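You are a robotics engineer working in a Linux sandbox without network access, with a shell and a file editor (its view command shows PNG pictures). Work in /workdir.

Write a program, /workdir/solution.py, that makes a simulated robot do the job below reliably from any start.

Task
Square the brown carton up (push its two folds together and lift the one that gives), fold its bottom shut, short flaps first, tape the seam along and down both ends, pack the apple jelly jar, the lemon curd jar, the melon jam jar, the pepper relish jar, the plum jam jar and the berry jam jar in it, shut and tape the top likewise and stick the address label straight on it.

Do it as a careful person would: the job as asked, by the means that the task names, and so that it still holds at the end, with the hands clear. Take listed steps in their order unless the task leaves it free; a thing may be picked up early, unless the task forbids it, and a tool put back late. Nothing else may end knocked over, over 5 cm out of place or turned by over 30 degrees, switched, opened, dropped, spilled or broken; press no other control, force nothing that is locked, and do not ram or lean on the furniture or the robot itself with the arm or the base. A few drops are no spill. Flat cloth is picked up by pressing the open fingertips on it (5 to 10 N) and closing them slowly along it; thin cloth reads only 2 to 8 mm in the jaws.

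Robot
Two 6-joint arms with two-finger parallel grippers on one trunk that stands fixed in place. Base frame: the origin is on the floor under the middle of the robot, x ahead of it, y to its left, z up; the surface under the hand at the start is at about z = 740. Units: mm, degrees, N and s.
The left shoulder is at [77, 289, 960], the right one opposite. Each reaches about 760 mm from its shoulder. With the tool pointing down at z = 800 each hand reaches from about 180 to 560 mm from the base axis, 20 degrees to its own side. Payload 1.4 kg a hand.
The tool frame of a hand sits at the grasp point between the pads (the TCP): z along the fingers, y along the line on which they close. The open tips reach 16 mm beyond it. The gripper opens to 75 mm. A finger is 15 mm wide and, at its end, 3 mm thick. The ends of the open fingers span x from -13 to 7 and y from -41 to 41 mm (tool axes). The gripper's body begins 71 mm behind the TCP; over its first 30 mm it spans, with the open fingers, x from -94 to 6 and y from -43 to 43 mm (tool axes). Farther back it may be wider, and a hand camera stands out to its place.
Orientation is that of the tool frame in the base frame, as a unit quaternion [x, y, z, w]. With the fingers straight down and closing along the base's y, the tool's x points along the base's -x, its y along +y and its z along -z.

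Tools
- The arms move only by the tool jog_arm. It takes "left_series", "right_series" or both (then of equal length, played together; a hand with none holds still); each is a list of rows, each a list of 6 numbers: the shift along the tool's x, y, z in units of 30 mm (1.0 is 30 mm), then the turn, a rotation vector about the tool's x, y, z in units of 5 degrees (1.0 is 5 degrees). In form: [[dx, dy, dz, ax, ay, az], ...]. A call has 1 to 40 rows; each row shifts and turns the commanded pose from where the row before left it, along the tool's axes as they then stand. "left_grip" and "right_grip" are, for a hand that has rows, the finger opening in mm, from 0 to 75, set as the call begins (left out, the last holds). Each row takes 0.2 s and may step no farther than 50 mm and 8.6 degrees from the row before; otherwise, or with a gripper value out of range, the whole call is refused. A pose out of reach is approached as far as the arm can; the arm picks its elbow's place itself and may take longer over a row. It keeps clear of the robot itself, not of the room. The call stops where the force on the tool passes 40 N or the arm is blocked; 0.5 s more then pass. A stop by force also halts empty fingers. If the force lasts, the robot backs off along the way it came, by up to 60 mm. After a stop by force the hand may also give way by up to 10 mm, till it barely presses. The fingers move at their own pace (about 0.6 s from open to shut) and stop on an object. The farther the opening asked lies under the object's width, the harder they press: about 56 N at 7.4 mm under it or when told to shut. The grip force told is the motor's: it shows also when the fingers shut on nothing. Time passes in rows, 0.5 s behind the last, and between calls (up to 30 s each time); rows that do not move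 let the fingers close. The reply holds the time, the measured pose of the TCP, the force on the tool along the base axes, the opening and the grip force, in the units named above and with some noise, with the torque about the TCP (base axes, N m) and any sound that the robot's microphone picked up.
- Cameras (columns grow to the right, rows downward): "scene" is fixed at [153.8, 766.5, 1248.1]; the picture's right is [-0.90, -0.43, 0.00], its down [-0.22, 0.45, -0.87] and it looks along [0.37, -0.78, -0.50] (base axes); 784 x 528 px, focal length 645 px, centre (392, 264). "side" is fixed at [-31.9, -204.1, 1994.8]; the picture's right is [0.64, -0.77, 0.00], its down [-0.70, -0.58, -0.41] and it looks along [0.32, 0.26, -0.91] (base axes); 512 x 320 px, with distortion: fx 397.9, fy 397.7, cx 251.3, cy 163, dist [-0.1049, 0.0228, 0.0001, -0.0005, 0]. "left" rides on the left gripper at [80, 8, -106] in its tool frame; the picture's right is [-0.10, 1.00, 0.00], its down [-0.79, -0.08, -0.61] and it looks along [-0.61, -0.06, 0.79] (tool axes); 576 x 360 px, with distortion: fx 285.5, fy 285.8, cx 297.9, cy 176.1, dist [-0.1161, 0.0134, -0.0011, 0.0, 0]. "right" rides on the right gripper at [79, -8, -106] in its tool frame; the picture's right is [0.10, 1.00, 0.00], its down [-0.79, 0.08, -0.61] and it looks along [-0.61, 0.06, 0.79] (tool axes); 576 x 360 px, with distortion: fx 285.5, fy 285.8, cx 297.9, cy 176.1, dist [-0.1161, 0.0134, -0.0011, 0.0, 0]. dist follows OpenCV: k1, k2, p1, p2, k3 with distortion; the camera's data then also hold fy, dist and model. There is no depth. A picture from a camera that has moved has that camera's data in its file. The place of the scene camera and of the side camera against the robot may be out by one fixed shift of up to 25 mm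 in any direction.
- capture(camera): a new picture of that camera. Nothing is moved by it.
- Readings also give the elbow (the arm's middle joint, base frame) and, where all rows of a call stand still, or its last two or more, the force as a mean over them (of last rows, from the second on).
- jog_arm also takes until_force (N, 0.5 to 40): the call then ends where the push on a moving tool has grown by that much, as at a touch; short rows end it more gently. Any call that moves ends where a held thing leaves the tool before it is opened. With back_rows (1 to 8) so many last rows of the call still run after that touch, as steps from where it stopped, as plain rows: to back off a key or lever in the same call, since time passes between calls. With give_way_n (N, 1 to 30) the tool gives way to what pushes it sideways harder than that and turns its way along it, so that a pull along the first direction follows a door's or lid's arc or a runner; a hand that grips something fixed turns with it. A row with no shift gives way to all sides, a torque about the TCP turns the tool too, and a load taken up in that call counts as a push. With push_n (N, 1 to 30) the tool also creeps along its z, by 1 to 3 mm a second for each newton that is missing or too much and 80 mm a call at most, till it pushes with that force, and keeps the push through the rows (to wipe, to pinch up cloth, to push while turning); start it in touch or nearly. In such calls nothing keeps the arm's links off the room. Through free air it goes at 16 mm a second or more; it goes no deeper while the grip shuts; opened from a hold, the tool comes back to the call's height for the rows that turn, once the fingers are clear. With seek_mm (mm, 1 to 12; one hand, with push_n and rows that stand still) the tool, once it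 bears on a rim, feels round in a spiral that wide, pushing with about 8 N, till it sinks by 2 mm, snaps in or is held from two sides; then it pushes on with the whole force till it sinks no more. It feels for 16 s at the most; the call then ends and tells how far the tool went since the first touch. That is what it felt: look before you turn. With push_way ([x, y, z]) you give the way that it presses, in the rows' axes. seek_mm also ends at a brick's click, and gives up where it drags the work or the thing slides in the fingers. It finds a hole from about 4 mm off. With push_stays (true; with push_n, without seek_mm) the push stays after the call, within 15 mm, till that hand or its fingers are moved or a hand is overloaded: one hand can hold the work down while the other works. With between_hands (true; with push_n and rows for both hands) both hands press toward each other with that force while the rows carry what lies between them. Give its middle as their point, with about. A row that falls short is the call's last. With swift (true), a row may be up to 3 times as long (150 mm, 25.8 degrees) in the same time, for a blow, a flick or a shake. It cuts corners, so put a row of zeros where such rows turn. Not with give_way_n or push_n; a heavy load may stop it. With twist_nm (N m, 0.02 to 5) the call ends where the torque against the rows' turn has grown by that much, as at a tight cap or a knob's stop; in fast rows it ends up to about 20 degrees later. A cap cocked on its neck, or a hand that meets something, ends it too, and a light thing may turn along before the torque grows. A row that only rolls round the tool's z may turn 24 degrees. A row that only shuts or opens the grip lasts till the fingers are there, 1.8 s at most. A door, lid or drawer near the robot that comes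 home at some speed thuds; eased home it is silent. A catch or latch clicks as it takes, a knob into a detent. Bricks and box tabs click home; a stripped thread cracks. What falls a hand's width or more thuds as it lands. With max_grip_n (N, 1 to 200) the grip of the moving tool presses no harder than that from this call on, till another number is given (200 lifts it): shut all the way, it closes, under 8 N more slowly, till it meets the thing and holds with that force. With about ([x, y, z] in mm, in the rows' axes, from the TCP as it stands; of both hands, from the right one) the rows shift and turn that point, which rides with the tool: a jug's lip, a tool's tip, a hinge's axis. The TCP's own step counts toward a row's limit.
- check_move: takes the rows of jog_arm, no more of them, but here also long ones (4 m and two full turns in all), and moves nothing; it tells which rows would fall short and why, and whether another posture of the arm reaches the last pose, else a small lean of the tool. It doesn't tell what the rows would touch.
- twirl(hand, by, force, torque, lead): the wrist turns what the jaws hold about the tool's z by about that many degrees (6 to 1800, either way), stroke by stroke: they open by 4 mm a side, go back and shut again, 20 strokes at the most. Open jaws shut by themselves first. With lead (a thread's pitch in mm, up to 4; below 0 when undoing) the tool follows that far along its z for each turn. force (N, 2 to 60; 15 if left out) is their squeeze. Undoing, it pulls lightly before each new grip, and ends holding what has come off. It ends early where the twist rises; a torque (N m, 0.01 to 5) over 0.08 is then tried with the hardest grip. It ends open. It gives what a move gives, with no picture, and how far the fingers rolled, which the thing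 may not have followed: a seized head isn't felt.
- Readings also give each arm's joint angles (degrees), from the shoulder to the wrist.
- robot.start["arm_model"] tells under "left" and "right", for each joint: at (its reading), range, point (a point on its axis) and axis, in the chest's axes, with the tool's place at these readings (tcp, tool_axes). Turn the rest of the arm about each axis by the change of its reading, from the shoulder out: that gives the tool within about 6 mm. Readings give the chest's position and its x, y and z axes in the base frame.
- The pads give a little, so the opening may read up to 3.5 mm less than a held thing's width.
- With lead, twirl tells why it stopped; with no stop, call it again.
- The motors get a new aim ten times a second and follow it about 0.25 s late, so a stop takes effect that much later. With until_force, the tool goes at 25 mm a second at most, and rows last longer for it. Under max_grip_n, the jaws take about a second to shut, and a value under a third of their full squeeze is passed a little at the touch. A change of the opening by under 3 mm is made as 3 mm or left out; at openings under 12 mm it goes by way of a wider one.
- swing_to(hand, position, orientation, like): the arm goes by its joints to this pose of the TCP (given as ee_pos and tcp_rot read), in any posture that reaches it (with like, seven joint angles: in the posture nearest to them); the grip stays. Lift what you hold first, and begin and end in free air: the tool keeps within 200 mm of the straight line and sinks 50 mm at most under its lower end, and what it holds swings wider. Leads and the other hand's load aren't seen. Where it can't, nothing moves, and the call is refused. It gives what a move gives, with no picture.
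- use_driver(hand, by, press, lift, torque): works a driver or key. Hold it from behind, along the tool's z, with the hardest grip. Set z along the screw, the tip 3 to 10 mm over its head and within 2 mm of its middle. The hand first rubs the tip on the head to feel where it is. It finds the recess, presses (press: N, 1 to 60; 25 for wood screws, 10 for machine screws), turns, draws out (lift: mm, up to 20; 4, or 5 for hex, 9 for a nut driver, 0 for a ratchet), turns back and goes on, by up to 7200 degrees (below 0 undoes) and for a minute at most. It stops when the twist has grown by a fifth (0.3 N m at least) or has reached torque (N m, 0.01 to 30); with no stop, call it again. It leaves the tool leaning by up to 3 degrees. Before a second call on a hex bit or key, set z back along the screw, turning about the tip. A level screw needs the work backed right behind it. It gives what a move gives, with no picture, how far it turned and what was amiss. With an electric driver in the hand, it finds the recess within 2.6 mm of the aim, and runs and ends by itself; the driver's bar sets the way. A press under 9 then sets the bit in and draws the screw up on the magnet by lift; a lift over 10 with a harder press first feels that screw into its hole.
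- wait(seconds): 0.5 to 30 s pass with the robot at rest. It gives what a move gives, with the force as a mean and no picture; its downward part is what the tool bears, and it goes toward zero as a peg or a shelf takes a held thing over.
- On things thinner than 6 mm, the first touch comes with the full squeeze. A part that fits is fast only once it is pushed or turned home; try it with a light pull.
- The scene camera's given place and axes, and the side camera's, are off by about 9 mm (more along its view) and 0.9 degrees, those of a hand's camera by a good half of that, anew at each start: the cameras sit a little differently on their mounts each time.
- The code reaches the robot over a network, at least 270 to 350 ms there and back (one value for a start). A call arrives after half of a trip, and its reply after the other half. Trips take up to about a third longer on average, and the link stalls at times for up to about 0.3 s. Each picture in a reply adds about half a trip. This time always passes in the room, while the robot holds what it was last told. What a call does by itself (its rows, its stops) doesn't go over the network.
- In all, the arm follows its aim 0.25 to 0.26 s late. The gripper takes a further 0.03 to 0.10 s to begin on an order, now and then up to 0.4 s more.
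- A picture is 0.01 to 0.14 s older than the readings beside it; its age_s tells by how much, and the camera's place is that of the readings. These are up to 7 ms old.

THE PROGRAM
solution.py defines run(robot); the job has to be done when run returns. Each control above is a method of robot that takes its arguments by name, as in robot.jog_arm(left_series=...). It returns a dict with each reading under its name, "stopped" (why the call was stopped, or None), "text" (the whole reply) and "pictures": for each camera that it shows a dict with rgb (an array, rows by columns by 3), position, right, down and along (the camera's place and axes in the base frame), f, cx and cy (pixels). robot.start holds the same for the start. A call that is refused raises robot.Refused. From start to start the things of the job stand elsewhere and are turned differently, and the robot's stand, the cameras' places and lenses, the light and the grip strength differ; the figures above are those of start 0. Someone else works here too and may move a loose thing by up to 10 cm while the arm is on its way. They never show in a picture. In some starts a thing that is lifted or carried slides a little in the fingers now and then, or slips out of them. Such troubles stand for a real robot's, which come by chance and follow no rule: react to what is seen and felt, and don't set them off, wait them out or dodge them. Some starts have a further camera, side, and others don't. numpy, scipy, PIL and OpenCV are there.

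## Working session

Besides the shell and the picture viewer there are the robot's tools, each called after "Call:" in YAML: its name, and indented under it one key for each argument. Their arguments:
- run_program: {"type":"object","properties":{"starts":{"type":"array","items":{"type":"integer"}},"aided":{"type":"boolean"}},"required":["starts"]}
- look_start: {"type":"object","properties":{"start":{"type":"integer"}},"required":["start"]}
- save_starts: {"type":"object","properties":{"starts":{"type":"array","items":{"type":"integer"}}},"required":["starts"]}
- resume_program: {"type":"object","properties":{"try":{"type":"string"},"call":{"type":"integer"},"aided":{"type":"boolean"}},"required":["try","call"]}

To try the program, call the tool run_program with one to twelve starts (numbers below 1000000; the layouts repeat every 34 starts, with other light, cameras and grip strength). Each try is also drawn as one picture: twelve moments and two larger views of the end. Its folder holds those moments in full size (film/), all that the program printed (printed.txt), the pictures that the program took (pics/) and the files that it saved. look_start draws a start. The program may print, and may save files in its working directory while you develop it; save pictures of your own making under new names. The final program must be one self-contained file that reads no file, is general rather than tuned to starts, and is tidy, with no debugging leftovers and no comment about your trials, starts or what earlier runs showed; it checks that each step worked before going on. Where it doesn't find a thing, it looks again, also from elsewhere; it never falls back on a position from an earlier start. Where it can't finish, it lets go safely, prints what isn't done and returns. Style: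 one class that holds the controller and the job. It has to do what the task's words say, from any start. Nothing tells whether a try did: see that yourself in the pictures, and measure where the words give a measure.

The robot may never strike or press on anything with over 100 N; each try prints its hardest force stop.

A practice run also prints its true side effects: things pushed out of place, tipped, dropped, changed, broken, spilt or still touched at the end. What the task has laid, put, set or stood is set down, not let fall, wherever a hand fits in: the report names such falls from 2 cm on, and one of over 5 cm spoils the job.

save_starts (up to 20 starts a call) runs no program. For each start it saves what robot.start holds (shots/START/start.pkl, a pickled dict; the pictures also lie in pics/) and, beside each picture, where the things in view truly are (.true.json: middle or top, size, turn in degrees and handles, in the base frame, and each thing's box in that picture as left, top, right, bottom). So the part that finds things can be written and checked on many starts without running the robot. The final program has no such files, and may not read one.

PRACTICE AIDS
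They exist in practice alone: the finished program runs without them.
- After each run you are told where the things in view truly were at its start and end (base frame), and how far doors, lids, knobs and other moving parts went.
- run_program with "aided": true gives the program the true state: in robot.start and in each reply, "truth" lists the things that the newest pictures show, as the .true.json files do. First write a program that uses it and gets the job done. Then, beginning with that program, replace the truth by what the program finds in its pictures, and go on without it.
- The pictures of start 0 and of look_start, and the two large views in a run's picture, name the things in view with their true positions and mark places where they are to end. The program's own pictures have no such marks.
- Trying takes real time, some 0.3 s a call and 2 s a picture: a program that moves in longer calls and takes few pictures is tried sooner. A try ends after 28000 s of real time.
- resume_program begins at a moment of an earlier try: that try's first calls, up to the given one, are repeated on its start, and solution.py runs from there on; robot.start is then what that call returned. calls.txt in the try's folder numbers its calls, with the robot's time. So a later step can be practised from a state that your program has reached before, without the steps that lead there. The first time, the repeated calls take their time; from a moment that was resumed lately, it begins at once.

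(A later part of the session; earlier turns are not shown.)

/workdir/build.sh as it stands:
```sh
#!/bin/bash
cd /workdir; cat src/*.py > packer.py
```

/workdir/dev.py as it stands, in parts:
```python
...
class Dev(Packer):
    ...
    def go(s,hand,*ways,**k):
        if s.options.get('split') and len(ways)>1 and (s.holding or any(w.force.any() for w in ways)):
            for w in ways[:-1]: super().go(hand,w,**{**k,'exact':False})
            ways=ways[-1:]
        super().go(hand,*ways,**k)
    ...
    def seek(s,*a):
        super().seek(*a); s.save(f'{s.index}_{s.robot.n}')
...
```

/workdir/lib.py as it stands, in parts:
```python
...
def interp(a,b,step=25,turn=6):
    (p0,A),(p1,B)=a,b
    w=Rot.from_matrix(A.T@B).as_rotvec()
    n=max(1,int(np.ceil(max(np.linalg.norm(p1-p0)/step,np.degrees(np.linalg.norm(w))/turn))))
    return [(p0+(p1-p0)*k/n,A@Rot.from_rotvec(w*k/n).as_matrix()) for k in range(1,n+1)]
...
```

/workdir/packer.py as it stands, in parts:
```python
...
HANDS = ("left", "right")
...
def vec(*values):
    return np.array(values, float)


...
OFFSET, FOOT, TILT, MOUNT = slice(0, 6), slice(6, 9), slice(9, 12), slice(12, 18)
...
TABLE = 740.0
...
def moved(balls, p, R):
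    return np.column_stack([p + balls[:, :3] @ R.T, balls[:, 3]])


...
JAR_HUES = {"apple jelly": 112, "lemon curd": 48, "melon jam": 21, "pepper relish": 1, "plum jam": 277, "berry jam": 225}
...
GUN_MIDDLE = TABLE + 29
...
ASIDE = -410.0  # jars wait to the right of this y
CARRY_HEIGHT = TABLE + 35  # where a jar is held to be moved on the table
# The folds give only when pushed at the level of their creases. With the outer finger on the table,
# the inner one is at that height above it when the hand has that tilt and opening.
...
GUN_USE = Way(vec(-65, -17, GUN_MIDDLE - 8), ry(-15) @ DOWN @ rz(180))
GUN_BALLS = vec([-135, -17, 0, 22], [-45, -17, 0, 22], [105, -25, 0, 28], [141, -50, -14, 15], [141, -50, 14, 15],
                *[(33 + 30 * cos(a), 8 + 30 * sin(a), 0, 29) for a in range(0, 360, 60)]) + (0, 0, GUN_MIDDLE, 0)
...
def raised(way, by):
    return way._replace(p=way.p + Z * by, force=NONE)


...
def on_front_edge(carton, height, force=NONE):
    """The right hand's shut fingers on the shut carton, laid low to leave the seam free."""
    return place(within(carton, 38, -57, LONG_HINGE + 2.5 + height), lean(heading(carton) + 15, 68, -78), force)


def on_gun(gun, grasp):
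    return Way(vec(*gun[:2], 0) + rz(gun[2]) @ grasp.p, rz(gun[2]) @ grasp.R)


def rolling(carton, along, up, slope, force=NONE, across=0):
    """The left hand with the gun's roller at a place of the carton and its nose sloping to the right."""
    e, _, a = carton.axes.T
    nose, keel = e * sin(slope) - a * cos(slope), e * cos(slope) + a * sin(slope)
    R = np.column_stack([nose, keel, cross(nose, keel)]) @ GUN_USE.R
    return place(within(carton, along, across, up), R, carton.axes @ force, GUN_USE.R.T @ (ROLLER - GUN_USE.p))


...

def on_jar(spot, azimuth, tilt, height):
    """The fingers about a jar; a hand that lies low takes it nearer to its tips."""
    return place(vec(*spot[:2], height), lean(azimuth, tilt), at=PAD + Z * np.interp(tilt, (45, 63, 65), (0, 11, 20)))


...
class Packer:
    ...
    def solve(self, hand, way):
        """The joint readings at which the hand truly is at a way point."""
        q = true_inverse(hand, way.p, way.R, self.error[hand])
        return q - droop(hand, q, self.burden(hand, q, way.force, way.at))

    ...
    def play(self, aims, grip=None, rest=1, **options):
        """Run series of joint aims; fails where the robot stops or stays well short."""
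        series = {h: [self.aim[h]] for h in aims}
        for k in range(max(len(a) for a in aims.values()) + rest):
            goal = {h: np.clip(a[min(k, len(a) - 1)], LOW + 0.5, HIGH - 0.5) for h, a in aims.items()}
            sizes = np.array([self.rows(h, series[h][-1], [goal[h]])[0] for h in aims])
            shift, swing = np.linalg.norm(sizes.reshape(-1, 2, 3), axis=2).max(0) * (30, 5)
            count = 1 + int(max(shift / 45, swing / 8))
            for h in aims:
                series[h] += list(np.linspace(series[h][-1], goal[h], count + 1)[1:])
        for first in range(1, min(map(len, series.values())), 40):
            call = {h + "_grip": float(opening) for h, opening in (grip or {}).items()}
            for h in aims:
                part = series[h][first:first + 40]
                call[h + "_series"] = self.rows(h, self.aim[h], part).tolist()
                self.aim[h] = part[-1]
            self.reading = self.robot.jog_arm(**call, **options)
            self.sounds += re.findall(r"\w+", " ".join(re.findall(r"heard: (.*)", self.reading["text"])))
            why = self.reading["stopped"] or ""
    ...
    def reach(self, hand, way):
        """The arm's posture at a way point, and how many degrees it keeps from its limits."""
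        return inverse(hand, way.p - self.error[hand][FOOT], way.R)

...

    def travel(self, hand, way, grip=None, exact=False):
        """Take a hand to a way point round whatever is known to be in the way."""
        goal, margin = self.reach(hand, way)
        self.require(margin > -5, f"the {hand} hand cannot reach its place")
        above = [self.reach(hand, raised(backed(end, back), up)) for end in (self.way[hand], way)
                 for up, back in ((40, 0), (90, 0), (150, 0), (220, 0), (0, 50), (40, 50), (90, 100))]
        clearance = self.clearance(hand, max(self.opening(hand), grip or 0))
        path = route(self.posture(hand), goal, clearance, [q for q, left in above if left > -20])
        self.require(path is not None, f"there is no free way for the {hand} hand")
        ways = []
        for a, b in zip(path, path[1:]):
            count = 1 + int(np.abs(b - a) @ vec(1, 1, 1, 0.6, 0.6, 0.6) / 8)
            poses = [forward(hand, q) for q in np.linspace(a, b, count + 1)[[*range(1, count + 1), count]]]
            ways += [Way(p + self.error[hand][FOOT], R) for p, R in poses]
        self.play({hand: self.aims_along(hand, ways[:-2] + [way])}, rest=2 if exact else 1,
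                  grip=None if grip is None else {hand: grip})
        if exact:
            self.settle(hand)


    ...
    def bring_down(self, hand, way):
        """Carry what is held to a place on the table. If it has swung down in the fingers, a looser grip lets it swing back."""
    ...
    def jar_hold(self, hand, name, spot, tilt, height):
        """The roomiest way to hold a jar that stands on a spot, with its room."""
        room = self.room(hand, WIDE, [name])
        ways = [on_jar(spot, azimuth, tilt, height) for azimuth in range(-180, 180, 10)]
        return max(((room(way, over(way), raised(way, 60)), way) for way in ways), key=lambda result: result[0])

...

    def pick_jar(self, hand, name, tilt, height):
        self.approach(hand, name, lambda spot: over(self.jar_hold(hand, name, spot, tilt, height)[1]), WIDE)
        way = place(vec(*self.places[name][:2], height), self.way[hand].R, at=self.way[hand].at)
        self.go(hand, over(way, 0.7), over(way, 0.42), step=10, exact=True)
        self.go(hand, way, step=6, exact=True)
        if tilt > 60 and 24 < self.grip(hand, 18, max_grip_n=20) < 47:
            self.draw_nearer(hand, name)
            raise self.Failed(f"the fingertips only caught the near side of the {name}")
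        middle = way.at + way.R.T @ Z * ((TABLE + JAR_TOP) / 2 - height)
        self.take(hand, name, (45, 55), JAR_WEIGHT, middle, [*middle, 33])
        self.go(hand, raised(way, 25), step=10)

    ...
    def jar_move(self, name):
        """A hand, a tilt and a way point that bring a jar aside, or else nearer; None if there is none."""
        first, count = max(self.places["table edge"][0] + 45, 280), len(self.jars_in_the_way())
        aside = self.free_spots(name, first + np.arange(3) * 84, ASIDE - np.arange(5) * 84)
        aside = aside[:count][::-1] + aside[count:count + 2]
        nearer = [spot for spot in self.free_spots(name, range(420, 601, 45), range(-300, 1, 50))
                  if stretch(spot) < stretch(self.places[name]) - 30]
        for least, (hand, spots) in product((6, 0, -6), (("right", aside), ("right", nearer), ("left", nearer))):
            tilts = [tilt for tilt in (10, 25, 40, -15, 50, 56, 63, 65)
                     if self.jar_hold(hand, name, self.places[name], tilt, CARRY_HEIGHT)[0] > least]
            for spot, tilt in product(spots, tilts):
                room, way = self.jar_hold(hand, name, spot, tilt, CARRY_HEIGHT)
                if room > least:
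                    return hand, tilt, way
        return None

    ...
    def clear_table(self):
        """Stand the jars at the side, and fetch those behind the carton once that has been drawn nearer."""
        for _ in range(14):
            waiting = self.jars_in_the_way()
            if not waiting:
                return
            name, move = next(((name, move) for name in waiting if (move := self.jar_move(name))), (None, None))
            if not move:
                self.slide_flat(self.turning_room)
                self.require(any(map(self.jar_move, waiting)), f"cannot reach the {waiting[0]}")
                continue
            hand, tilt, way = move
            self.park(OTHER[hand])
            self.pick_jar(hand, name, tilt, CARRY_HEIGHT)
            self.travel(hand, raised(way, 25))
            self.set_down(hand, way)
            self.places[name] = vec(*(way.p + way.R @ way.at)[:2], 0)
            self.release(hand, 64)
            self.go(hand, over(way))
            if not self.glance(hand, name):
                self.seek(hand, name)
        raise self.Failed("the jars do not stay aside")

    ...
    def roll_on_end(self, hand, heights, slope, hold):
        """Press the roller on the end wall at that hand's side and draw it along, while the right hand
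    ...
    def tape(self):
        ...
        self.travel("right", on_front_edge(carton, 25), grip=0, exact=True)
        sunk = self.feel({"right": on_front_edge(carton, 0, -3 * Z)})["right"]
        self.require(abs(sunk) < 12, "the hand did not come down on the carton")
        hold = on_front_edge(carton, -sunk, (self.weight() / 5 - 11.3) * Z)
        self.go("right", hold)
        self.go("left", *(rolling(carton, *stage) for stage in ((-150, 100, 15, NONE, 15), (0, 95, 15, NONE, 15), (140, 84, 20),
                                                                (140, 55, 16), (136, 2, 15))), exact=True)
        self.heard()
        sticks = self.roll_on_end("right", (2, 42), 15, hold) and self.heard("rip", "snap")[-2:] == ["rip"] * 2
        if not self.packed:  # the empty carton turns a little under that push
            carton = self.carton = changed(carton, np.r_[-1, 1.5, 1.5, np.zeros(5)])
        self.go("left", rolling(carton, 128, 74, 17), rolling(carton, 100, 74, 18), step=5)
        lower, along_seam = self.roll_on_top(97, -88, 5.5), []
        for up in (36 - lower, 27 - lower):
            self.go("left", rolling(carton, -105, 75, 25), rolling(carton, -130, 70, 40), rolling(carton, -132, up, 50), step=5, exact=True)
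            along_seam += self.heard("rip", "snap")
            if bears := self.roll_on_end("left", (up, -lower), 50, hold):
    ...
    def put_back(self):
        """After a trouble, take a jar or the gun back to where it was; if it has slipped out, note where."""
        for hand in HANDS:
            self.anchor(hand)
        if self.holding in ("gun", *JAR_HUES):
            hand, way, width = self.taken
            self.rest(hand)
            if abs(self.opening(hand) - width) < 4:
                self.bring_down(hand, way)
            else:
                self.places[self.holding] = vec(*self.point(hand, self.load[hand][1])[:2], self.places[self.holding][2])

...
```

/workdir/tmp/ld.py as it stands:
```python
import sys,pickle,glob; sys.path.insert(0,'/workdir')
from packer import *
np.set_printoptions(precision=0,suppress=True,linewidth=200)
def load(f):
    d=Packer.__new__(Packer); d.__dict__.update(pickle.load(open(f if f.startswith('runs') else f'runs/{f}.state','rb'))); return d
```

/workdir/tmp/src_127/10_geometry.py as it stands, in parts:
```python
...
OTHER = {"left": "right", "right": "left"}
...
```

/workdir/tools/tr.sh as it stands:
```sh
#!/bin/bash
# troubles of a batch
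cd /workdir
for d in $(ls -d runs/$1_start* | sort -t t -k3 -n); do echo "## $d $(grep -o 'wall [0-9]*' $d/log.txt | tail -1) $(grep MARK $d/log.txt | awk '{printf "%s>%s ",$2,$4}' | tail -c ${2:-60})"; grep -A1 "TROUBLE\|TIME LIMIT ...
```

View /workdir/tmp/m.png

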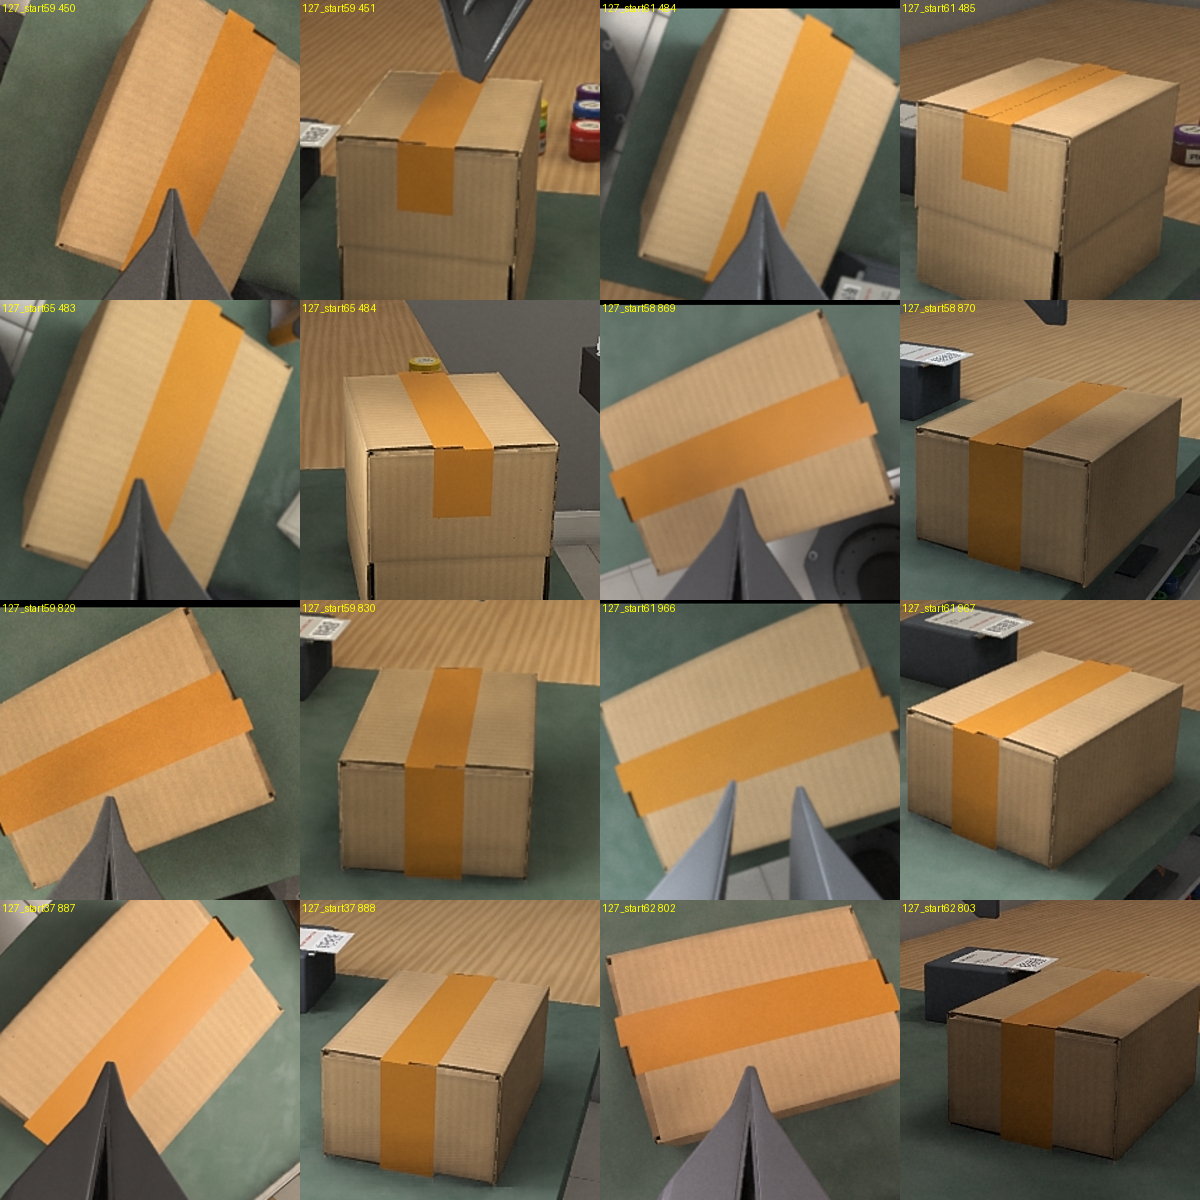

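```bash
cd /workdir; python - <<'E'
import sys; sys.path.insert(0,'tools'); from sub import *
sub('40','''            sizes = np.array([self.rows(h, series[h][-1], [goal[h]])[0] for h in aims])
            shift, swing = np.linalg.norm(sizes.reshape(-1, 2, 3), axis=2).max(0) * (30, 5)
            count = 1 + int(max(shift / 45, swing / 8))
            for h in aims:
                series[h] += list(np.linspace(series[h][-1], goal[h], count + 1)[1:])
''','''            for count in range(1, 99):
                pieces = {h: np.linspace(series[h][-1], goal[h], count + 1)[1:] for h in aims}
                rows = np.vstack([self.rows(h, series[h][-1], pieces[h]) for h in aims])
                if (np.linalg.norm(rows.reshape(-1, 2, 3), axis=2) * (30, 5) < (45, 8)).all():
                    break
            for h in aims:
                series[h] += list(pieces[h])
''')
sub('40','''    def travel(self''','''    def rise(self, hand):
        """Lift a hand straight up till it is clear of things, as far as it reaches."""
        clearance = self.clearance(hand, but=[OTHER[hand]])
        ways = [raised(self.way[hand], up) for up in range(20, 201, 20)]
        ways = [self.way[hand], *takewhile(lambda way: self.reach(hand, way)[1] > 2, ways)]
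        self.go(hand, next((way for way in ways if clearance(self.reach(hand, way)[0]) > 12), ways[-1]), step=10)

    def travel(self''')
sub('80','''                self.bring_down(hand, way)''','''                self.rise(hand)
                self.bring_down(hand, way)''')
sub('70','self.roll_on_end("right", (2, 42), 15, hold)','self.roll_on_end("right", (2, 42 if self.packed else 35), 15, hold)')
sub('39','''CARRY_HEIGHT = TABLE + 35  # where a jar is held to be moved on the table
''','')
sub('39','''def on_jar(''','''def carry_height(tilt):
    """Where a jar is held to be moved on the table, with the hand's camera clear of that."""
    return TABLE + np.interp(tilt, (58, 65), (35, 40))


def on_jar(''')
sub('60','self.places[name], tilt, CARRY_HEIGHT)','self.places[name], tilt, carry_height(tilt))')
sub('60','spot, tilt, CARRY_HEIGHT)','spot, tilt, carry_height(tilt))')
sub('60','name, tilt, CARRY_HEIGHT)','name, tilt, carry_height(tilt))')
sub('60','''    def pick_jar(self, hand, name, tilt, height):
''','''    def pick_jar(self, hand, name, tilt, height):
        if tilt > 45:
            self.seek(hand, name)
''')
E
grep -n CARRY_HEIGHT -r src tools/fake.py dev.py; cat src/62_placing.py src/65_opening.py src/75_turning.py; sed -n 1,45p src/10_geometry.py
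```

```text
    # ------------------------------------------------------------ the carton's place

    def ease(self, carton, needs):
        """How well the hands reach the way points that are needed with the carton in that place."""
        return 1.5 * min(self.reach(hand, way)[1] for hand, way in needs(sheared(carton, 90)))

    def shutting_ease(self, carton):
        square = sheared(carton, 90)
        taping = [self.arm(hand, self.reach(hand, way)[0], hand_balls(hand, 0))
                  for hand, way in zip(HANDS, (rolling(square, 140, 55, 16), on_front_edge(square, 0)))]
        return min(self.ease(carton, shutting_needs), gap(*taping) - 35)

    def packing_ease(self, carton):
        return self.ease(carton, packing_needs)

    def worth(self, carton, ease):
        """How good a place is for the carton, by its footing, its room, the hands' ease and its turn."""
        footing = sheared(carton, 90).centre[0] - self.places["table edge"][0] - (40 if carton.lower[0] else 72)
        room = self.room_for(carton_blocks(carton), ["carton"])
        return min(footing, room, ease(carton), 18) - 4 * max(abs(heading(carton)) - 3, 0)

    def best_place(self, carton, ease):
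        """The best place nearby; one counts the more if the places beside it are good too."""
        start = vec(*carton.centre[:2], heading(carton))
        grid = range(355, 466, 10), range(-70, 201, 15), (-1.5, 1)
        places = [changed(carton, np.r_[at - start, np.zeros(5)]) for at in vec(*product(*grid))]
        worths = np.reshape([self.worth(other, ease) for other in places], [*map(len, grid)])
        worths = 0.6 * worths + 0.4 * ndimage.minimum_filter(worths, (1, 3, 3))
        return places[np.argmax(worths.ravel() - [np.linalg.norm(other.centre - carton.centre) / 15 for other in places])]

    def better_place(self, ease, enough=9):
        """Where the carton ought to go, or None if it stands well enough."""
        worth = self.worth(self.carton, ease)
        if worth > enough:
            return None
        best = self.best_place(self.carton, ease)
        apart = np.linalg.norm(best.centre - self.carton.centre) + 2 * abs(heading(best) - heading(self.carton))
        return best if self.worth(best, ease) > worth + 6 and apart > 13 else None

    def weight(self):
        return 1.5 + JAR_WEIGHT * len(self.packed)

    def tow(self, hand, goal):
        """Draw the carton by the front flap, which the hand holds, till it stands like another."""
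        way = nip_front(hand, goal)
        pull = unit(way.p - self.way[hand].p + 0.1 * Z) * (1, 1, 0) * self.weight() / 4
        self.go(hand, raised(self.way[hand], 3), raised(way, 3)._replace(force=pull), way, step=8, exact=True)
        self.carton = goal

    def shift(self, ease, enough=9):
        """Look at the squared carton, and bring it to a better place unless it stands well enough."""
        for attempt in range(4):
            self.park("left")
            self.track("right")
            carton, goal = self.carton, self.better_place(ease, enough - 2 * attempt)
            if not goal:
                return
            if carton.axes[2, 2] > 0.9 and carton.upper[FRONT] < 20:
                hand = HANDS[int(carton.centre[1] < 0)]
                self.park(OTHER[hand])
                self.nip(hand, nip_front(hand, carton))
                self.tow(hand, goal)
                self.release(hand, 32)
                self.go(hand, backed(self.way[hand], 50))
            else:
                start, end = (vec(*c.centre[:2], heading(c)) for c in (carton, goal))
                top = carton.centre[2] + np.abs(carton.axes[2]) @ (0, SHORT / 2 + CARD, LONG_HINGE + 2)
                reached = self.slide("carton", stepped([start, end]), top, 160, self.weight())
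                self.carton = changed(carton, np.r_[reached - start, np.zeros(5)])
        raise self.Failed("the carton does not go to its place")

    # ------------------------------------------------------------ opening the carton

    def flat_room(self, flat, more=0):
        """How far the flat carton, made that much longer, keeps from other things and from tipping off the table."""
        blocks = [standing(flat, flat[2], (2 * (LONG_HINGE + FLAP), LONG + SHORT + more, 13))]
        return min(self.room_for(blocks, ["flat"]), flat[0] - self.places["table edge"][0] - 60)

    def turning_room(self, flat):
        """How good a place is to turn the flat carton any way; the nearer the better."""
        return min(self.flat_room(vec(*flat[:2], yaw)) for yaw in (-55, -35, 35, 55)) - flat[0] / 20

    def opening_room(self, flat):
        """How much room both hands have to open the flat carton in a place and to stand it up."""
        lying = opened(flat)
        room = min(self.flat_room(flat, 10), self.room_for(carton_blocks(lying), ["flat"]))
        if room > -5:
            steps = [{hand: at_fold(hand, flat, -12, 0) for hand in HANDS}, *(opening_ways(flat, corner) for corner in (23, 60, 94))]
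            nip = nip_upper(lying, nip_bend(lying))
            room = min(room, self.room("right", 40, ["flat", "table"])(nip, backed(nip, 35)) + 6,
                       *(self.room(hand, AT_FOLD[hand][2], ["flat", "table"])(*(ways[hand] for ways in steps)) for hand in HANDS))
            return min(room, 20) - np.sum(((flat - (460, 70, 0)) / (32, 65, 9)) ** 2)
        return room - 40

    def best_spot(self, merit):
        return max(vec(*product(range(380, 511, 10), range(-80, 241, 15), (0, -10, -20))), key=merit)

    def flat_path(self, goal):
        """Places through which the flat carton may slide to a goal, keeping as clear of things as it can."""
        start = self.places["flat"] * (1, 1, 0) + Z * wrap(self.places["flat"][2])
        low, high = np.minimum(start, goal), np.maximum(start, goal)
        places = vec(start, goal, *product(np.arange(low[0] - 60, high[0] + 21, 20), np.arange(low[1] - 80, high[1] + 81, 20),
                                           np.linspace(low[2], high[2], 2 + int((high[2] - low[2]) / 7))))
        crowding = 1 + ((CLEAR - vec(*map(self.flat_room, places))) / 8) ** 3
        apart = cdist(places * (1, 1, 3), places * (1, 1, 3))
        before = dijkstra((apart < 48) * (apart + 2) * (crowding[:, None] + crowding), indices=1, return_predecessors=True)[1]
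        path = [0]
        while path[-1] != 1:
            path.append(before[path[-1]])
        return stepped(places[path])

    def slide_flat(self, merit):
        """Slide the flat carton till its place is nearly as good as any."""
        goal = self.best_spot(merit)
        for attempt in range(9):
            self.park("right")
            self.seek("left", "flat")
            if merit(self.places["flat"]) > merit(goal) - 5 - attempt:
                return
            self.places["flat"] = self.slide("flat", self.flat_path(goal), TABLE + 13, 210, self.weight())
        raise self.Failed("the flat carton does not go to its place")

    def square_up(self):
        """Push the folds together and lift the right one, which gives."""
        self.slide_flat(self.opening_room)
        flat = self.places["flat"]
        for hand in HANDS:
            self.travel(hand, at_fold(hand, flat, -12, 50), grip=AT_FOLD[hand][2])
        self.move({hand: [at_fold(hand, flat, -10, 12)] for hand in HANDS}, step=12)
        self.settle(*HANDS)
        sunk = self.feel({hand: at_fold(hand, flat, -8, 0, press=3) for hand in HANDS})
        self.require(max(map(abs, sunk.values())) < 8, "the fingers did not come down beside the carton")
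        inward = {"left": 12, "right": -8}
        self.move({hand: [at_fold(hand, flat, inward[hand], -sunk[hand], 0, squeeze, 3 - SIDE[hand]) for squeeze in (0, 3, 6)]
                   for hand in HANDS}, step=3, rest=2)
        felt = {hand: (inward[hand] - SIDE[hand] * rz(flat[2])[:, 1] @ self.miss(hand), -sunk[hand]) for hand in HANDS}
        self.require(abs(felt["left"][0] + felt["right"][0]) < 9, "the fingers did not meet the carton's folds")

        def span():
            return self.point("left", self.way["left"].at) - self.point("right", self.way["right"].at)

        def follow(*stages):
            """Take both hands through pairs of corner angle and squeeze; gives how far apart they end."""
            steps = [opening_ways(flat, corner, squeeze, felt) for corner, squeeze in stages]
            self.move({hand: [ways[hand] for ways in steps] for hand in HANDS}, step=5, rest=2)
            return np.linalg.norm(span())
        shut = np.linalg.norm(span())
        slipped = follow((0, 7), (10, 8), (23, 9)) < shut - 30
        if slipped or not any(follow((23, squeeze)) < shut - 3 for squeeze in (12, 15, 18, 21, 23.5, 26)):
            follow((23, 9), (10, 7), (0, 4), (0, 0))
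            raise self.Failed("a finger slipped off the carton's fold" if slipped else "the carton's fold does not give")
        stages = (35, 6), (50, 4), (58, 3), (70, 3), (80, 3)
        follow(*(stage for stage in stages if SHORT * sin(stage[0]) > -span()[2]), (94, 3))
        away = {"right": ((0, -45, -5), (0, -110, -25), (0, -150, -25), (0, -150, 60)), "left": (NONE, NONE, (0, 14, 12), (0, 25, 90))}
        self.move({hand: [self.shifted(hand, rz(flat[2]) @ by) for by in away[hand]] for hand in HANDS}, step=5)
        del self.places["flat"]
        self.carton = opened(flat)

    def swing_up(self, goal, first):
        """How the lying carton, held by its flap and tipped that far at first, goes upright and to a goal, step by step."""
        lying, room = self.carton, self.room("right", 0, ["carton", "table"])
        point = lying.axes.T @ (nip_upper(lying).p - lying.centre)
        start, end = within(lying, *point), within(goal, *point)

        def steps(nearer, aside, delay):
            spot = vec(end[0] - nearer, end[1] + aside * (start[1] - end[1]))
            swing = [tipped(lying, first + (90 - first) * t, point, spot - (0, (spot[1] - start[1]) * (1 - t ** delay)), t)
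                     for t in np.linspace(0, 1, 7)]
            carry = [goal._replace(centre=centre) for centre in np.linspace(swing[-1].centre, goal.centre, 4)[1:]]
            return [swing[0], *(lifted(carton, 12) for carton in swing[1:] + carry)]

        def merit(path):
            hand = room(*map(nip_upper, path))
            return min(hand, 12) + 3 * min(hand, 3) + 2 * min(self.room_for(carton_blocks(carton), ["carton"]) for carton in path[1:-1])
        return max((steps(*choice) for choice in product((0, 30, 60), (0, 0.3, 0.6, 1), (0, 1.5))), key=merit)

    def stand_up(self):
        """Take the opened carton by a flap and stand it on its top flaps."""
        if not self.carton:
            self.square_up()
        self.park("left")
        goal = self.best_place(upright(400, -10), self.shutting_ease)
        self.track("right", *(resting(sheared(self.carton, corner)) for corner in (30, 58)), sheared(goal, 50))
        if self.carton.axes[2, 2] > 0.9:
            return
        if self.carton.corner < 15:
            self.places["flat"], self.carton = vec(*self.carton.centre[:2], heading(self.carton)), None
            raise self.Failed("the carton is still flat")
        lying, goal, bend = self.carton, sheared(goal, self.carton.corner), nip_bend(self.carton)
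        start, path = nip_upper(lying, bend), self.swing_up(goal, bend - 8)
        self.travel("right", backed(start, 35), grip=44, exact=True)
        self.go("right", start, step=8)
        self.go("right", raised(start, 1.4 * (bend - 15)), grip=16, step=8)
        self.take("right", "carton", (0.7, 12))
        self.go("right", *(nip_upper(carton, give) for carton, give in zip(path, [8, 6, 4, 2] + [0] * 6)), step=12)
        self.go("right", raised(nip_upper(goal), -4), step=5)
        self.release("right", 30)
        self.carton = goal
        self.go("right", backed(nip_upper(goal), 20), backed(nip_upper(goal, -8), 50))
        self.track("right", lying)
        self.require(self.carton.axes[2, 2] > 0.9, "the carton does not stand")

    # ------------------------------------------------------------ turning the carton over

    def clasps(self, grip_point, goal, roll):
        """The carton, lifted by a point of its ends and tipped a quarter turn away from the robot
        onto a place, step by step; with each step the pivot, the azimuth and the hands' roll."""
        steps = []
        for t, up in [(0, 0), *((t, 12) for t in np.linspace(0, 1, 11)), (1, -3)]:
            between = tipped(self.carton, 90 * t, grip_point, goal, min(2 * t, 1))
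            steps.append((between, within(between, *grip_point) + Z * up, heading(between), roll - 90 * t))
        return steps

    def quarter_turn(self, grip_point, wanted):
        """Tip the carton between both hands, and put it down near a place."""
        rooms = {hand: self.room(hand, 50, ["carton", "table"]) for hand in HANDS}
        edge = self.places["table edge"][0]

        def merit(goal, steps):
            hands = min(rooms[hand](*(clasp(hand, *steps[k][1:], off) for k, off in ((0, 16), (4, 0), (8, 0), (-1, 16))))
                        for hand in HANDS)
            space = min(self.room_for(carton_blocks(carton), ["carton"]) for carton, *_ in steps[3::2])
            footing = steps[-1][0].centre[0] - edge - 45
            return min(hands, 15) + 3 * min(hands, 2) + min(space, 24) + 2 * min(space, footing, 12) - np.linalg.norm(goal - wanted) / 8
        self.shift(lambda carton: 2 * max(self.ease(carton, lambda carton: [
            (hand, clasp(hand, within(carton, *grip_point), heading(carton), roll, off)) for hand in HANDS for off in (0, 16)])
            for roll in ROLLS), 6)
        plans = [(goal, self.clasps(grip_point, goal, roll))
                 for goal, roll in product(vec(*product(range(340, 461, 20), (-20, 0, 20))), ROLLS)]
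        steps = max(plans, key=lambda plan: merit(*plan))[1]
        for hand in HANDS:
            self.travel(hand, clasp(hand, *steps[0][1:], 16), grip=50)
        self.settle(*HANDS)
        self.move({hand: [clasp(hand, *steps[0][1:], 5), clasp(hand, *steps[0][1:], 1, 8)] for hand in HANDS}, step=4)
        self.move({hand: [clasp(hand, *step[1:], 1, 8) for step in steps[1:]] for hand in HANDS}, step=8, swing=3)
        self.carton = steps[-1][0]
        self.move({hand: [clasp(hand, *steps[-1][1:], off) for off in (4, 16)] for hand in HANDS}, step=8)

    def tip_over(self):
        self.quarter_turn(vec(0, -15, 0), (410, 0))

    def set_upright(self):
        self.quarter_turn(vec(0, 0, -22), self.best_place(upright(410, -20, lower=90), self.packing_ease).centre[:2])
        self.carton = upright(*self.carton.centre[:2], lower=90)

    # ------------------------------------------------------------ the label

    def label_ways(self, label):
        """The way to pinch the label's free end, with the hand as level as the arm allows, and to peel it off."""
        edge = vec(*label[:2], LABEL_HEIGHT) - rz(label[2]) @ X * LABEL_SIZE[0] / 2
        for level in (19, 16, 13, 10, 7):
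            ways = [level_hand(edge + rz(label[2]) @ vec(forth, 0, up), label[2], 58 + share * level) for forth, up, share in
                    ((-45, 55, 0.2), (-18, 5, 1), (15, 5, 1), (12, 10, 1), (2, 15, 0.9), (-20, 24, 0.6), (-40, 42, 0.3), (-50, 78, 0), (-50, 118, 0))]
            if min(self.reach("right", way)[1] for way in ways[1:4]) > 6:
                break
        return ways

    def make_room_for_label(self):
        self.park("left")
        self.seek("right", "label")
        hand = np.vstack([self.arm("right", self.reach("right", way)[0], hand_balls("right", 36))
                          for way in self.label_ways(self.places["label"])])
        self.shift(lambda carton: min(block_gap(hand, stacked(carton_blocks(carton))), self.ease(carton, label_needs)))

    def peel_label(self):
        self.approach("right", "label", lambda label: self.label_ways(label)[0], 56)
        _, before, pinch, *peel = self.label_ways(self.places["label"])
        self.go("right", before, grip=36, exact=True)
        self.go("right", pinch, step=6, exact=True)
        self.grip("right", 0, max_grip_n=5)
        self.take("right", "address label", (-1, 1.5), balls=[0, 0, 60, 45])
        self.go("right", *peel, step=5)

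    def stick_label(self):
        """Lay the label along the back flap; the left hand presses it down while the right one slides out."""
        carton = self.carton
        self.peel_label()
        lay, press = partial(laying, carton), partial(on_label, carton)
        self.travel("right", lay(20, 100), exact=True)
        self.go("right", lay(20, 70), exact=True)
        self.go("right", lay(20, 58), lay(26, 45), lay(34, 25), lay(37, 8), step=5)
        self.carried["right"] = np.zeros((0, 4))
        self.travel("left", press(-40, 30), grip=0, exact=True)
        self.go("left", press(-40, 0, 4), press(-40, 0, 8), step=5)
        self.go("left", press(-40, 15), press(-8, 25), press(-8, 0, 4), press(-8, 0, 9), step=5)
        self.release("right", 10)
        self.go("right", *(lay(*stage) for stage in ((50, 10), (65, 10), (80, 12), (100, 20), (130, 40))), step=4)
        self.go("left", press(-8, 25), press(38, 25), press(38, 0, 4), press(38, 0, 8), step=5)
        self.go("left", press(38, 25), press(-60, 70), step=8)
        self.check_label()

    def check_label(self):
        self.park("left")
        self.track("right")
        self.places["stuck label"] = vec(*within(self.carton, 0, 30, 0)[:2], heading(self.carton) + 90)
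        self.seek("right", "stuck label")
        self.note("label", self.places["stuck label"], self.carton.centre, heading(self.carton))
        self.require(abs(wrap(self.places["stuck label"][2] - heading(self.carton), 90)) < 9, "the label is askew")
"""Erect a flat carton, tape its bottom, pack six jars in it, tape its top and label it."""
import re
from collections import namedtuple
from contextlib import suppress
from functools import lru_cache, partial
from itertools import product, takewhile

import cv2
import numpy as np
from scipy import ndimage
from scipy.optimize import least_squares
from scipy.sparse.csgraph import dijkstra
from scipy.spatial.distance import cdist
from scipy.spatial.transform import Rotation

# ---------------------------------------------------------------- the robot (mm, degrees, N)

HANDS = ("left", "right")
OTHER = {"left": "right", "right": "left"}
SIDE = {"left": 1, "right": -1}
LOW = np.array([-148.0, -88, 2, -88, 2, -118])
HIGH = np.array([173.0, 118, 175, 88, 178, 118])
UPPER_ARM, WRIST_LINK = 264.0, 74.0
FOREARM = np.array([245.0, 0, 60])
HAND_OFFSET = np.array([44.0, 0, 166.3])
FLANGE = np.array([[0.0, 0, 1], [0, 1, 0], [-1, 0, 0]])
GIVE = np.degrees(1 / np.array([80.0, 80, 80, 10, 10, 10]))  # servo give, degrees per N m
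FRICTION = np.array([0.35, 0.9, 1.0, 1.0, 0.65, 0.6])  # how far a joint rests short of its aim
# What the motors do not read: the links' give to a push and to their weight, in degrees per N m,
# and the gears' play, which goes with the load or else against the motion.
FLEX = np.array([0.09, 0.08, 0.08, 0.2, 0.2, 0.2])
SAG = np.array([0, 0.03, 0, 0.26, 0, 0])
LASH = np.array([0, 0.15, 0.15, 0.13, 0.14, 0.09])
PLAY = np.array([0.15, 0.06, 0.01, 0.01, 0.06, 0.07])
LINK_MASS = (1.4, 1.0, 0.45, 0.4, 0.7)
WIDE = 75  # the widest opening
TIP = np.array([-3.0, 0, 16])
DOWN = np.diag([-1.0, 1, -1])
X, Y, Z = np.eye(3)
NONE = np.zeros(3)

# A point of a path: the TCP's pose, and the force that the hand exerts at a point of the tool.
Way = namedtuple("Way", "p R force at", defaults=(NONE, TIP))
```

```bash
cd /workdir; tools/tr.sh 127 | cut -c1-170; tools/tr.sh 126 | cut -c1-170 | grep -v "start9"
```

```text
## runs/127_start37 wall 2705 717 15>738 16>782 17>800 18>840 19>864 20>890 21>926 22>930 
 116 move the jars aside the right hand missed the berry jam	 at [clear_table:1663, pick_jar:1621, take:1527, require:984]
## runs/127_start43 wall 345 1>78 
 175 move the jars aside the left hand missed the apple jelly	 at [clear_table:1663, pick_jar:1621, take:1527, require:984]
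 192 move the jars aside stopped in row 7 (left hand): the arm was blocked; the commanded pose is now the measured one	 at [clear_table:1663, pick_jar:1616, go:1121, move
 207 move the jars aside the left hand is held up	 at [clear_table:1663, pick_jar:1615, go:1123, settle:1107, require:984]
 228 move the jars aside the left hand is held up	 at [clear_table:1663, pick_jar:1616, go:1123, settle:1107, require:984]
 250 move the jars aside the left hand missed the apple jelly	 at [clear_table:1663, pick_jar:1621, take:1527, require:984]
 280 move the jars aside the fingertips only caught the near side of the apple jelly	 at [clear_table:1663, pick_jar:1619]
 311 move the jars aside the left hand is held up	 at [clear_table:1663, pick_jar:1616, go:1123, settle:1107, require:984]
 337 move the jars aside cannot reach the apple jelly	 at [clear_table:1659, require:984]
## runs/127_start53 wall 1635 52 4>273 5>302 6>324 7>379 8>419 9>443 10>481 11>512 12>529 
 350 fold the bottoms left flap a short flap does not go down	 at [<lambda>:2225, fold_short_flap:1928, require:984]
 557 pack the jars the pepper relish does not stay in its place	 at [pack:1678, pick_jar:1613, approach:1494]
 589 pack the jars the pepper relish does not stay in its place	 at [pack:1678, pick_jar:1613, approach:1494]
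 619 pack the jars the pepper relish does not stay in its place	 at [pack:1678, pick_jar:1613, approach:1494]
 646 pack the jars the pepper relish does not stay in its place	 at [pack:1678, pick_jar:1613, approach:1494]
 675 pack the jars the pepper relish does not stay in its place	 at [pack:1678, pick_jar:1613, approach:1494]
 705 pack the jars the pepper relish does not stay in its place	 at [pack:1678, pick_jar:1613, approach:1494]
 733 pack the jars the pepper relish does not stay in its place	 at [pack:1678, pick_jar:1613, approach:1494]
 762 pack the jars the pepper relish does not stay in its place	 at [pack:1678, pick_jar:1613, approach:1494]
## runs/127_start58 wall 2824 706 15>728 16>766 17>785 18>824 19>847 20>872 21>911 22>915 
 559 pack the jars the right hand missed the pepper relish	 at [pack:1678, pick_jar:1621, take:1527, require:984]
## runs/127_start59 wall 2755 685 15>706 16>742 17>761 18>798 19>821 20>832 21>866 22>870 
 115 move the jars aside stopped in row 5 (right hand): the held thing left the tool; the commanded pose is now the measured one	 at [clear_table:1664, travel:1217, play:
 572 pack the jars stopped in row 5 (right hand): the held thing left the tool; the commanded pose is now the measured one	 at [pack:1680, travel:1217, play:1085]
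## runs/127_start61 wall 2884 2 15>734 16>772 17>793 18>832 19>958 20>969 21>1004 22>1008 
 153 move the jars aside stopped in row 8 (right hand): the held thing left the tool; the commanded pose is now the measured one	 at [clear_table:1664, travel:1217, play:
 856 put the tape gun back the gun does not stay in its place	 at [return_gun:2042, move_gun:2014, take_gun:1994, approach:1494]
 929 put the tape gun back the gun does not go back to its place	 at [return_gun:2043]
## runs/127_start62 wall 2600 652 15>675 16>713 17>734 18>772 19>794 20>805 21>840 22>844 
## runs/127_start63 wall 1088 1>79 2>174 3>207 4>229 5>248 6>270 7>290 8>326 
 334 tack the bottom stopped in row 22 (left hand): the held thing left the tool; the commanded pose is now the measured one	 at [tack:2078, travel:1217, play:1085]
 356 tack the bottom cannot find the gun	 at [tack:2074, ready_gun:2019, seek:1481]
 376 tack the bottom cannot find the gun	 at [tack:2074, ready_gun:2019, seek:1481]
 396 tack the bottom cannot find the gun	 at [tack:2074, ready_gun:2019, seek:1481]
 416 tack the bottom cannot find the gun	 at [tack:2074, ready_gun:2019, seek:1481]
 436 tack the bottom cannot find the gun	 at [tack:2074, ready_gun:2019, seek:1481]
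 456 tack the bottom cannot find the gun	 at [tack:2074, ready_gun:2019, seek:1481]
 476 tack the bottom cannot find the gun	 at [tack:2074, ready_gun:2019, seek:1481]
## runs/127_start64 wall 2560 630 15>649 16>688 17>706 18>746 19>766 20>777 21>814 22>818 
## runs/127_start65 wall 2665 686 15>707 16>743 17>761 18>800 19>823 20>834 21>869 22>873 
 365 tack the bottom the tape does not stick	 at [tack:2083, require:984]
## runs/127_start66 wall 2084 >327 9>344 10>382 11>397 12>415 13>598 14>625 15>646 16>684 
 694 tack the top stopped in row 3 (left hand): the arm was blocked; the commanded pose is now the measured one	 at [tack:2079, go:1123, settle:1118, play:1085]
 699 tack the top row 15 steps farther than a row can; nothing moved	 at [put_back:2252, bring_down:1545, travel:1217, play:1074]
 703 tack the top there is no free way for the left hand	 at [put_back:2252, bring_down:1545, travel:1211, require:984]
 707 tack the top there is no free way for the left hand	 at [put_back:2252, bring_down:1545, travel:1211, require:984]
 711 tack the top there is no free way for the left hand	 at [put_back:2252, bring_down:1545, travel:1211, require:984]
 715 tack the top there is no free way for the left hand	 at [put_back:2252, bring_down:1545, travel:1211, require:984]
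 719 tack the top there is no free way for the left hand	 at [put_back:2252, bring_down:1545, travel:1211, require:984]
 723 tack the top there is no free way for the left hand	 at [put_back:2252, bring_down:1545, travel:1211, require:984]
## runs/127_start67 wall 2543 633 15>656 16>692 17>712 18>751 19>774 20>799 21>834 22>838 
## runs/126_start3 wall 661 1>78 2>219 3>267 
 88 move the jars aside stopped in row 5 (right hand): the held thing left the tool; the commanded pose is now the measured one	 at [clear_table:1654, travel:1217, play:1
 276 stand the carton up the right hand cannot reach its place	 at [stand_up:1863, travel:1206, require:984]
 289 stand the carton up the right hand cannot reach its place	 at [stand_up:1863, travel:1206, require:984]
 302 stand the carton up the right hand cannot reach its place	 at [stand_up:1863, travel:1206, require:984]
 315 stand the carton up the right hand cannot reach its place	 at [stand_up:1863, travel:1206, require:984]
## runs/126_start6 wall 2941 617 15>639 16>679 17>699 18>736 19>761 20>772 21>810 22>814 
## runs/126_start8 wall 3004 644 15>665 16>703 17>721 18>759 19>784 20>795 21>829 22>833 
 459 pack the jars stopped in row 5 (right hand): the held thing left the tool; the commanded pose is now the measured one	 at [pack:1670, travel:1217, play:1085]
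 167 move the jars aside the left hand missed the apple jelly	 at [clear_table:1653, pick_jar:1611, take:1527, require:984]
 185 move the jars aside the left hand missed the apple jelly	 at [clear_table:1653, pick_jar:1611, take:1527, require:984]
 204 move the jars aside the left hand missed the apple jelly	 at [clear_table:1653, pick_jar:1611, take:1527, require:984]
 226 move the jars aside the left hand missed the apple jelly	 at [clear_table:1653, pick_jar:1611, take:1527, require:984]
## runs/126_start11 wall 3013 695 15>714 16>752 17>770 18>806 19>827 20>838 21>875 22>879 
## runs/126_start13 wall 3070 673 15>693 16>727 17>746 18>784 19>805 20>816 21>848 22>852 
 643 fold the tops right flap a short flap does not go down	 at [<lambda>:2201, fold_short_flap:1912, require:984]
## runs/126_start14 wall 3069 667 15>688 16>726 17>746 18>784 19>807 20>818 21>855 22>859 
## runs/126_start15 wall 3018 696 15>718 16>751 17>769 18>803 19>825 20>836 21>872 22>876 
 86 move the jars aside stopped in row 4 (right hand): the held thing left the tool; the commanded pose is now the measured one	 at [clear_table:1653, pick_jar:1612, go:1
 152 move the jars aside stopped in row 5 (right hand): the held thing left the tool; the commanded pose is now the measured one	 at [clear_table:1654, travel:1217, play:
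 490 pack the jars stopped in row 6 (right hand): the held thing left the tool; the commanded pose is now the measured one	 at [pack:1670, travel:1217, play:1085]
 635 pack the jars stopped in row 6 (right hand): the held thing left the tool; the commanded pose is now the measured one	 at [pack:1670, travel:1217, play:1085]
## runs/126_start16 wall 3078 654 15>677 16>715 17>733 18>769 19>792 20>817 21>851 22>855 
 133 move the jars aside the right hand missed the pepper relish	 at [clear_table:1653, pick_jar:1611, take:1527, require:984]
 456 pack the jars stopped in row 4 (right hand): the held thing left the tool; the commanded pose is now the measured one	 at [pack:1668, pick_jar:1612, go:1121, move:10
## runs/126_start19 wall 1382 1>77 2>186 3>243 4>265 5>289 6>310 7>332 8>372 9>394 10>433 
 454 tip the carton over the right hand cannot reach its place	 at [tip_over:2137, quarter_turn:2129, travel:1206, require:984]
 469 tip the carton over the right hand cannot reach its place	 at [tip_over:2137, quarter_turn:2129, travel:1206, require:984]
 484 tip the carton over the right hand cannot reach its place	 at [tip_over:2137, quarter_turn:2129, travel:1206, require:984]
 499 tip the carton over the right hand cannot reach its place	 at [tip_over:2137, quarter_turn:2129, travel:1206, require:984]
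## runs/126_start22 wall 2937 622 15>643 16>677 17>695 18>731 19>753 20>764 21>803 22>807 
## runs/126_start23 wall 3022 643 15>663 16>699 17>715 18>752 19>774 20>785 21>819 22>823 
 467 pack the jars stopped in row 5 (right hand): the held thing left the tool; the commanded pose is now the measured one	 at [pack:1670, travel:1217, play:1085]
```

```bash
cd /workdir; ./build.sh; cat > tmp/far.py <<'E'
from ld import *
np.set_printoptions(precision=1,suppress=True,linewidth=200)
for run in ('127_start43','126_start9'):
    s=load(run+'/1'); s.reading=dict(s.reading,left_opening=75,right_opening=75)
    for k in list(JAR_HUES):
        if k!='apple jelly': del s.places[k]
    s.places['flat']=vec(430,100,0)
    spot=s.places['apple jelly']; print(run,spot,s.error['left'][FOOT],s.places['leaflet'],s.places['label'])
    for hand in HANDS:
        for tilt in (56,60,63,65,68):
            room,way=s.jar_hold(hand,'apple jelly',spot,tilt,carry_height(tilt))
            q,m=s.reach(hand,way); print(hand,tilt,round(room,1),q,round(m,1),'clear',round(s.clearance(hand,75,['apple jelly',OTHER[hand]])(q),1), way.p)
E
cd tmp && cd .. && python tmp/far.py; (timeout 400 python tools/fake.py 9 > tmp/f9.txt 2>&1 & timeout 400 python tools/fake.py 19 > tmp/f19.txt 2>&1; wait); tail -5 tmp/f9.txt tmp/f19.txt; grep -n "locate\|def look\|def seek" tools/fake.py
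```

```text
127_start43 [766.4  93.8   0. ] [-6.  -1.   6.9] [851.3 253.2   7.4] [740.  -97.7   1.6]
left 56 -61.8 [15.3 92.1 13.8 18.2 86.1 -2.6] -29.0 clear 13.1 [759.5  96.3 776.3]
left 60 -32.5 [15.2 93.3 13.8 13.  85.9 -2.4] -15.9 clear 5.3 [757.5  97.1 778.4]
left 63 -13.6 [15.2 94.2 13.8  9.2 85.7 -2.2] -6.6 clear -0.1 [755.9  97.7 780.9]
left 65 0.2 [15.1 82.7 37.9 -5.5 85.5 -2.1] 7.1 clear -0.2 [748.1 100.5 785.7]
left 68 -7.2 [ 10.   93.9  16.7   4.4  62.4 -12.2] -3.5 clear -8.4 [751.3 106.5 784.7]
right 56 -197.0 [29.2 92.  13.8 18.2 89.3 -0.5] -95.2 clear 3.6 [760.1  90.2 776.3]
right 60 -168.2 [29.2 93.1 13.8 13.2 89.3 -0.4] -82.0 clear 3.0 [758.2  89.1 778.4]
right 63 -149.2 [29.1 93.9 13.8  9.4 89.2 -0.4] -72.8 clear 4.4 [756.7  88.3 780.9]
right 65 -122.3 [29.1 94.2 13.8  7.1 89.2 -0.4] -59.7 clear 3.8 [749.6  84.1 785.7]
right 68 -109.2 [29.1 95.4 13.8  2.8 89.2 -0.3] -53.2 clear -3.9 [749.3  84.  784.7]
126_start9 [768.4  95.1   0. ] [-4.6 -0.6  3.3] [849.7 267.    7.1] [741.5 -95.8   2. ]
left 56 -63.1 [15.2 91.7 13.8 18.6 86.  -2.7] -29.2 clear 13.0 [761.6  97.6 776.3]
left 60 -33.6 [15.1 92.9 13.8 13.4 85.8 -2.4] -16.0 clear 5.2 [759.5  98.3 778.4]
left 63 -13.7 [15.1 93.8 13.8  9.6 85.6 -2.2] -6.7 clear -0.1 [757.9  98.9 780.9]
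left 65 0.2 [15.  82.3 37.9 -5.1 85.4 -2.1] 7.1 clear -0.2 [750.2 101.7 785.7]
left 68 -7.9 [ 14.9  80.8  43.9 -12.6  85.3  -1.9] 10.1 clear -8.4 [749.9 101.8 784.7]
right 56 -200.0 [29.  91.7 13.8 18.6 89.2 -0.5] -96.4 clear 3.4 [762.1  91.5 776.3]
right 60 -170.7 [29.  92.7 13.8 13.5 89.2 -0.5] -83.1 clear 3.5 [760.2  90.4 778.4]
right 63 -151.2 [29.  93.5 13.8  9.7 89.1 -0.4] -73.8 clear 4.0 [758.7  89.5 780.9]
right 65 -124.3 [29.  93.8 13.8  7.5 89.1 -0.4] -60.6 clear 3.5 [751.6  85.4 785.7]
right 68 -111.0 [29.  95.  13.8  3.2 89.1 -0.4] -54.1 clear -4.1 [751.4  85.3 784.7]
39:    def look(s,*c): s.pics+=len(c); return []
40:    def locate(s,name,views,reach): s.target=name; return Truetail: option used in invalid context -- 5
```

```bash
cd /workdir; sed -i 's/^    def locate(s,name,views,reach): s.target=name; return True/&\n    def glance(s,hand,name): s.pics+=1; s.target=name; return True/' tools/fake.py; (timeout 400 python tools/fake.py 9 > tmp/f9.txt 2>&1 & timeout 400 python tools/fake.py 19 > tmp/f19.txt 2>&1; wait); tail -n 12 tmp/f9.txt; tail -n 12 tmp/f19.txt; cat > tmp/rise.py <<'E'
from ld import *
import types
s=load('127_start66/16'); s.reading=dict(s.reading,left_opening=22,right_opening=44)
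c=s.carton; grasp=GUN_USE
s.holding='gun'; s.load['left']=(3.8,grasp.R.T @ (vec(20, 0, GUN_MIDDLE) - grasp.p)); s.carried['left']=moved(GUN_BALLS, -grasp.R.T @ grasp.p, grasp.R.T)
for stage in ((-20,75,18),(136,2,15),(-121,0,50),(60,65,18)):
    s.way['left']=rolling(c,*stage)
    if stage[0]!=-20: s.way['right']=on_front_edge(c,0); s.carton=c._replace(upper=np.full(4,90.))
    s.meant['left']=s.aim['left']=s.solve('left',s.way['left'])
    def play(aims,**k): print('  play',len(aims['left']),s.way['left'].p, 'max joint step',np.abs(np.diff(aims['left'],axis=0)).max() if len(aims['left'])>1 else 0)
    s.play=play; print(stage,s.way['left'].p)
    s.rise('left'); s.travel('left',raised(on_gun(s.places['gun'],grasp),20))
E
python tmp/rise.py
```

```text
9
cpu 108 calls 565 rows 5957 pics 81
   fold the top's long flaps: cpu 3 calls 30 {'reach': (-8, ['push:1983', 'fold_front_flap:1986'])} 
19
cpu 119 calls 562 rows 5981 pics 80
   fold the top's long flaps: cpu 3 calls 30 {'reach': (-8, ['push:1983', 'fold_front_flap:1986'])} 
(-20, 75, 18) [ 432.  107. 1075.]
  play 7 [ 432.  107. 1135.] max joint step 2.0701909751553274
  play 43 [435. 389. 781.] max joint step 6.754138499643489
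(136, 2, 15) [ 426.  -60. 1004.]
  play 7 [ 426.  -60. 1064.] max joint step 1.8917596029975918
  play 49 [435. 389. 781.] max joint step 6.572853679771718
(-121, 0, 50) [440. 312. 952.]
  play 9 [ 440.  312. 1032.] max joint step 3.368320331813159
  play 28 [435. 389. 781.] max joint step 5.470405584511095
(60, 65, 18) [ 429.   27. 1065.]
  play 3 [ 429.   27. 1085.] max joint step 1.5431261530978375
  play 42 [435. 389. 781.] max joint step 6.572853679771718
```

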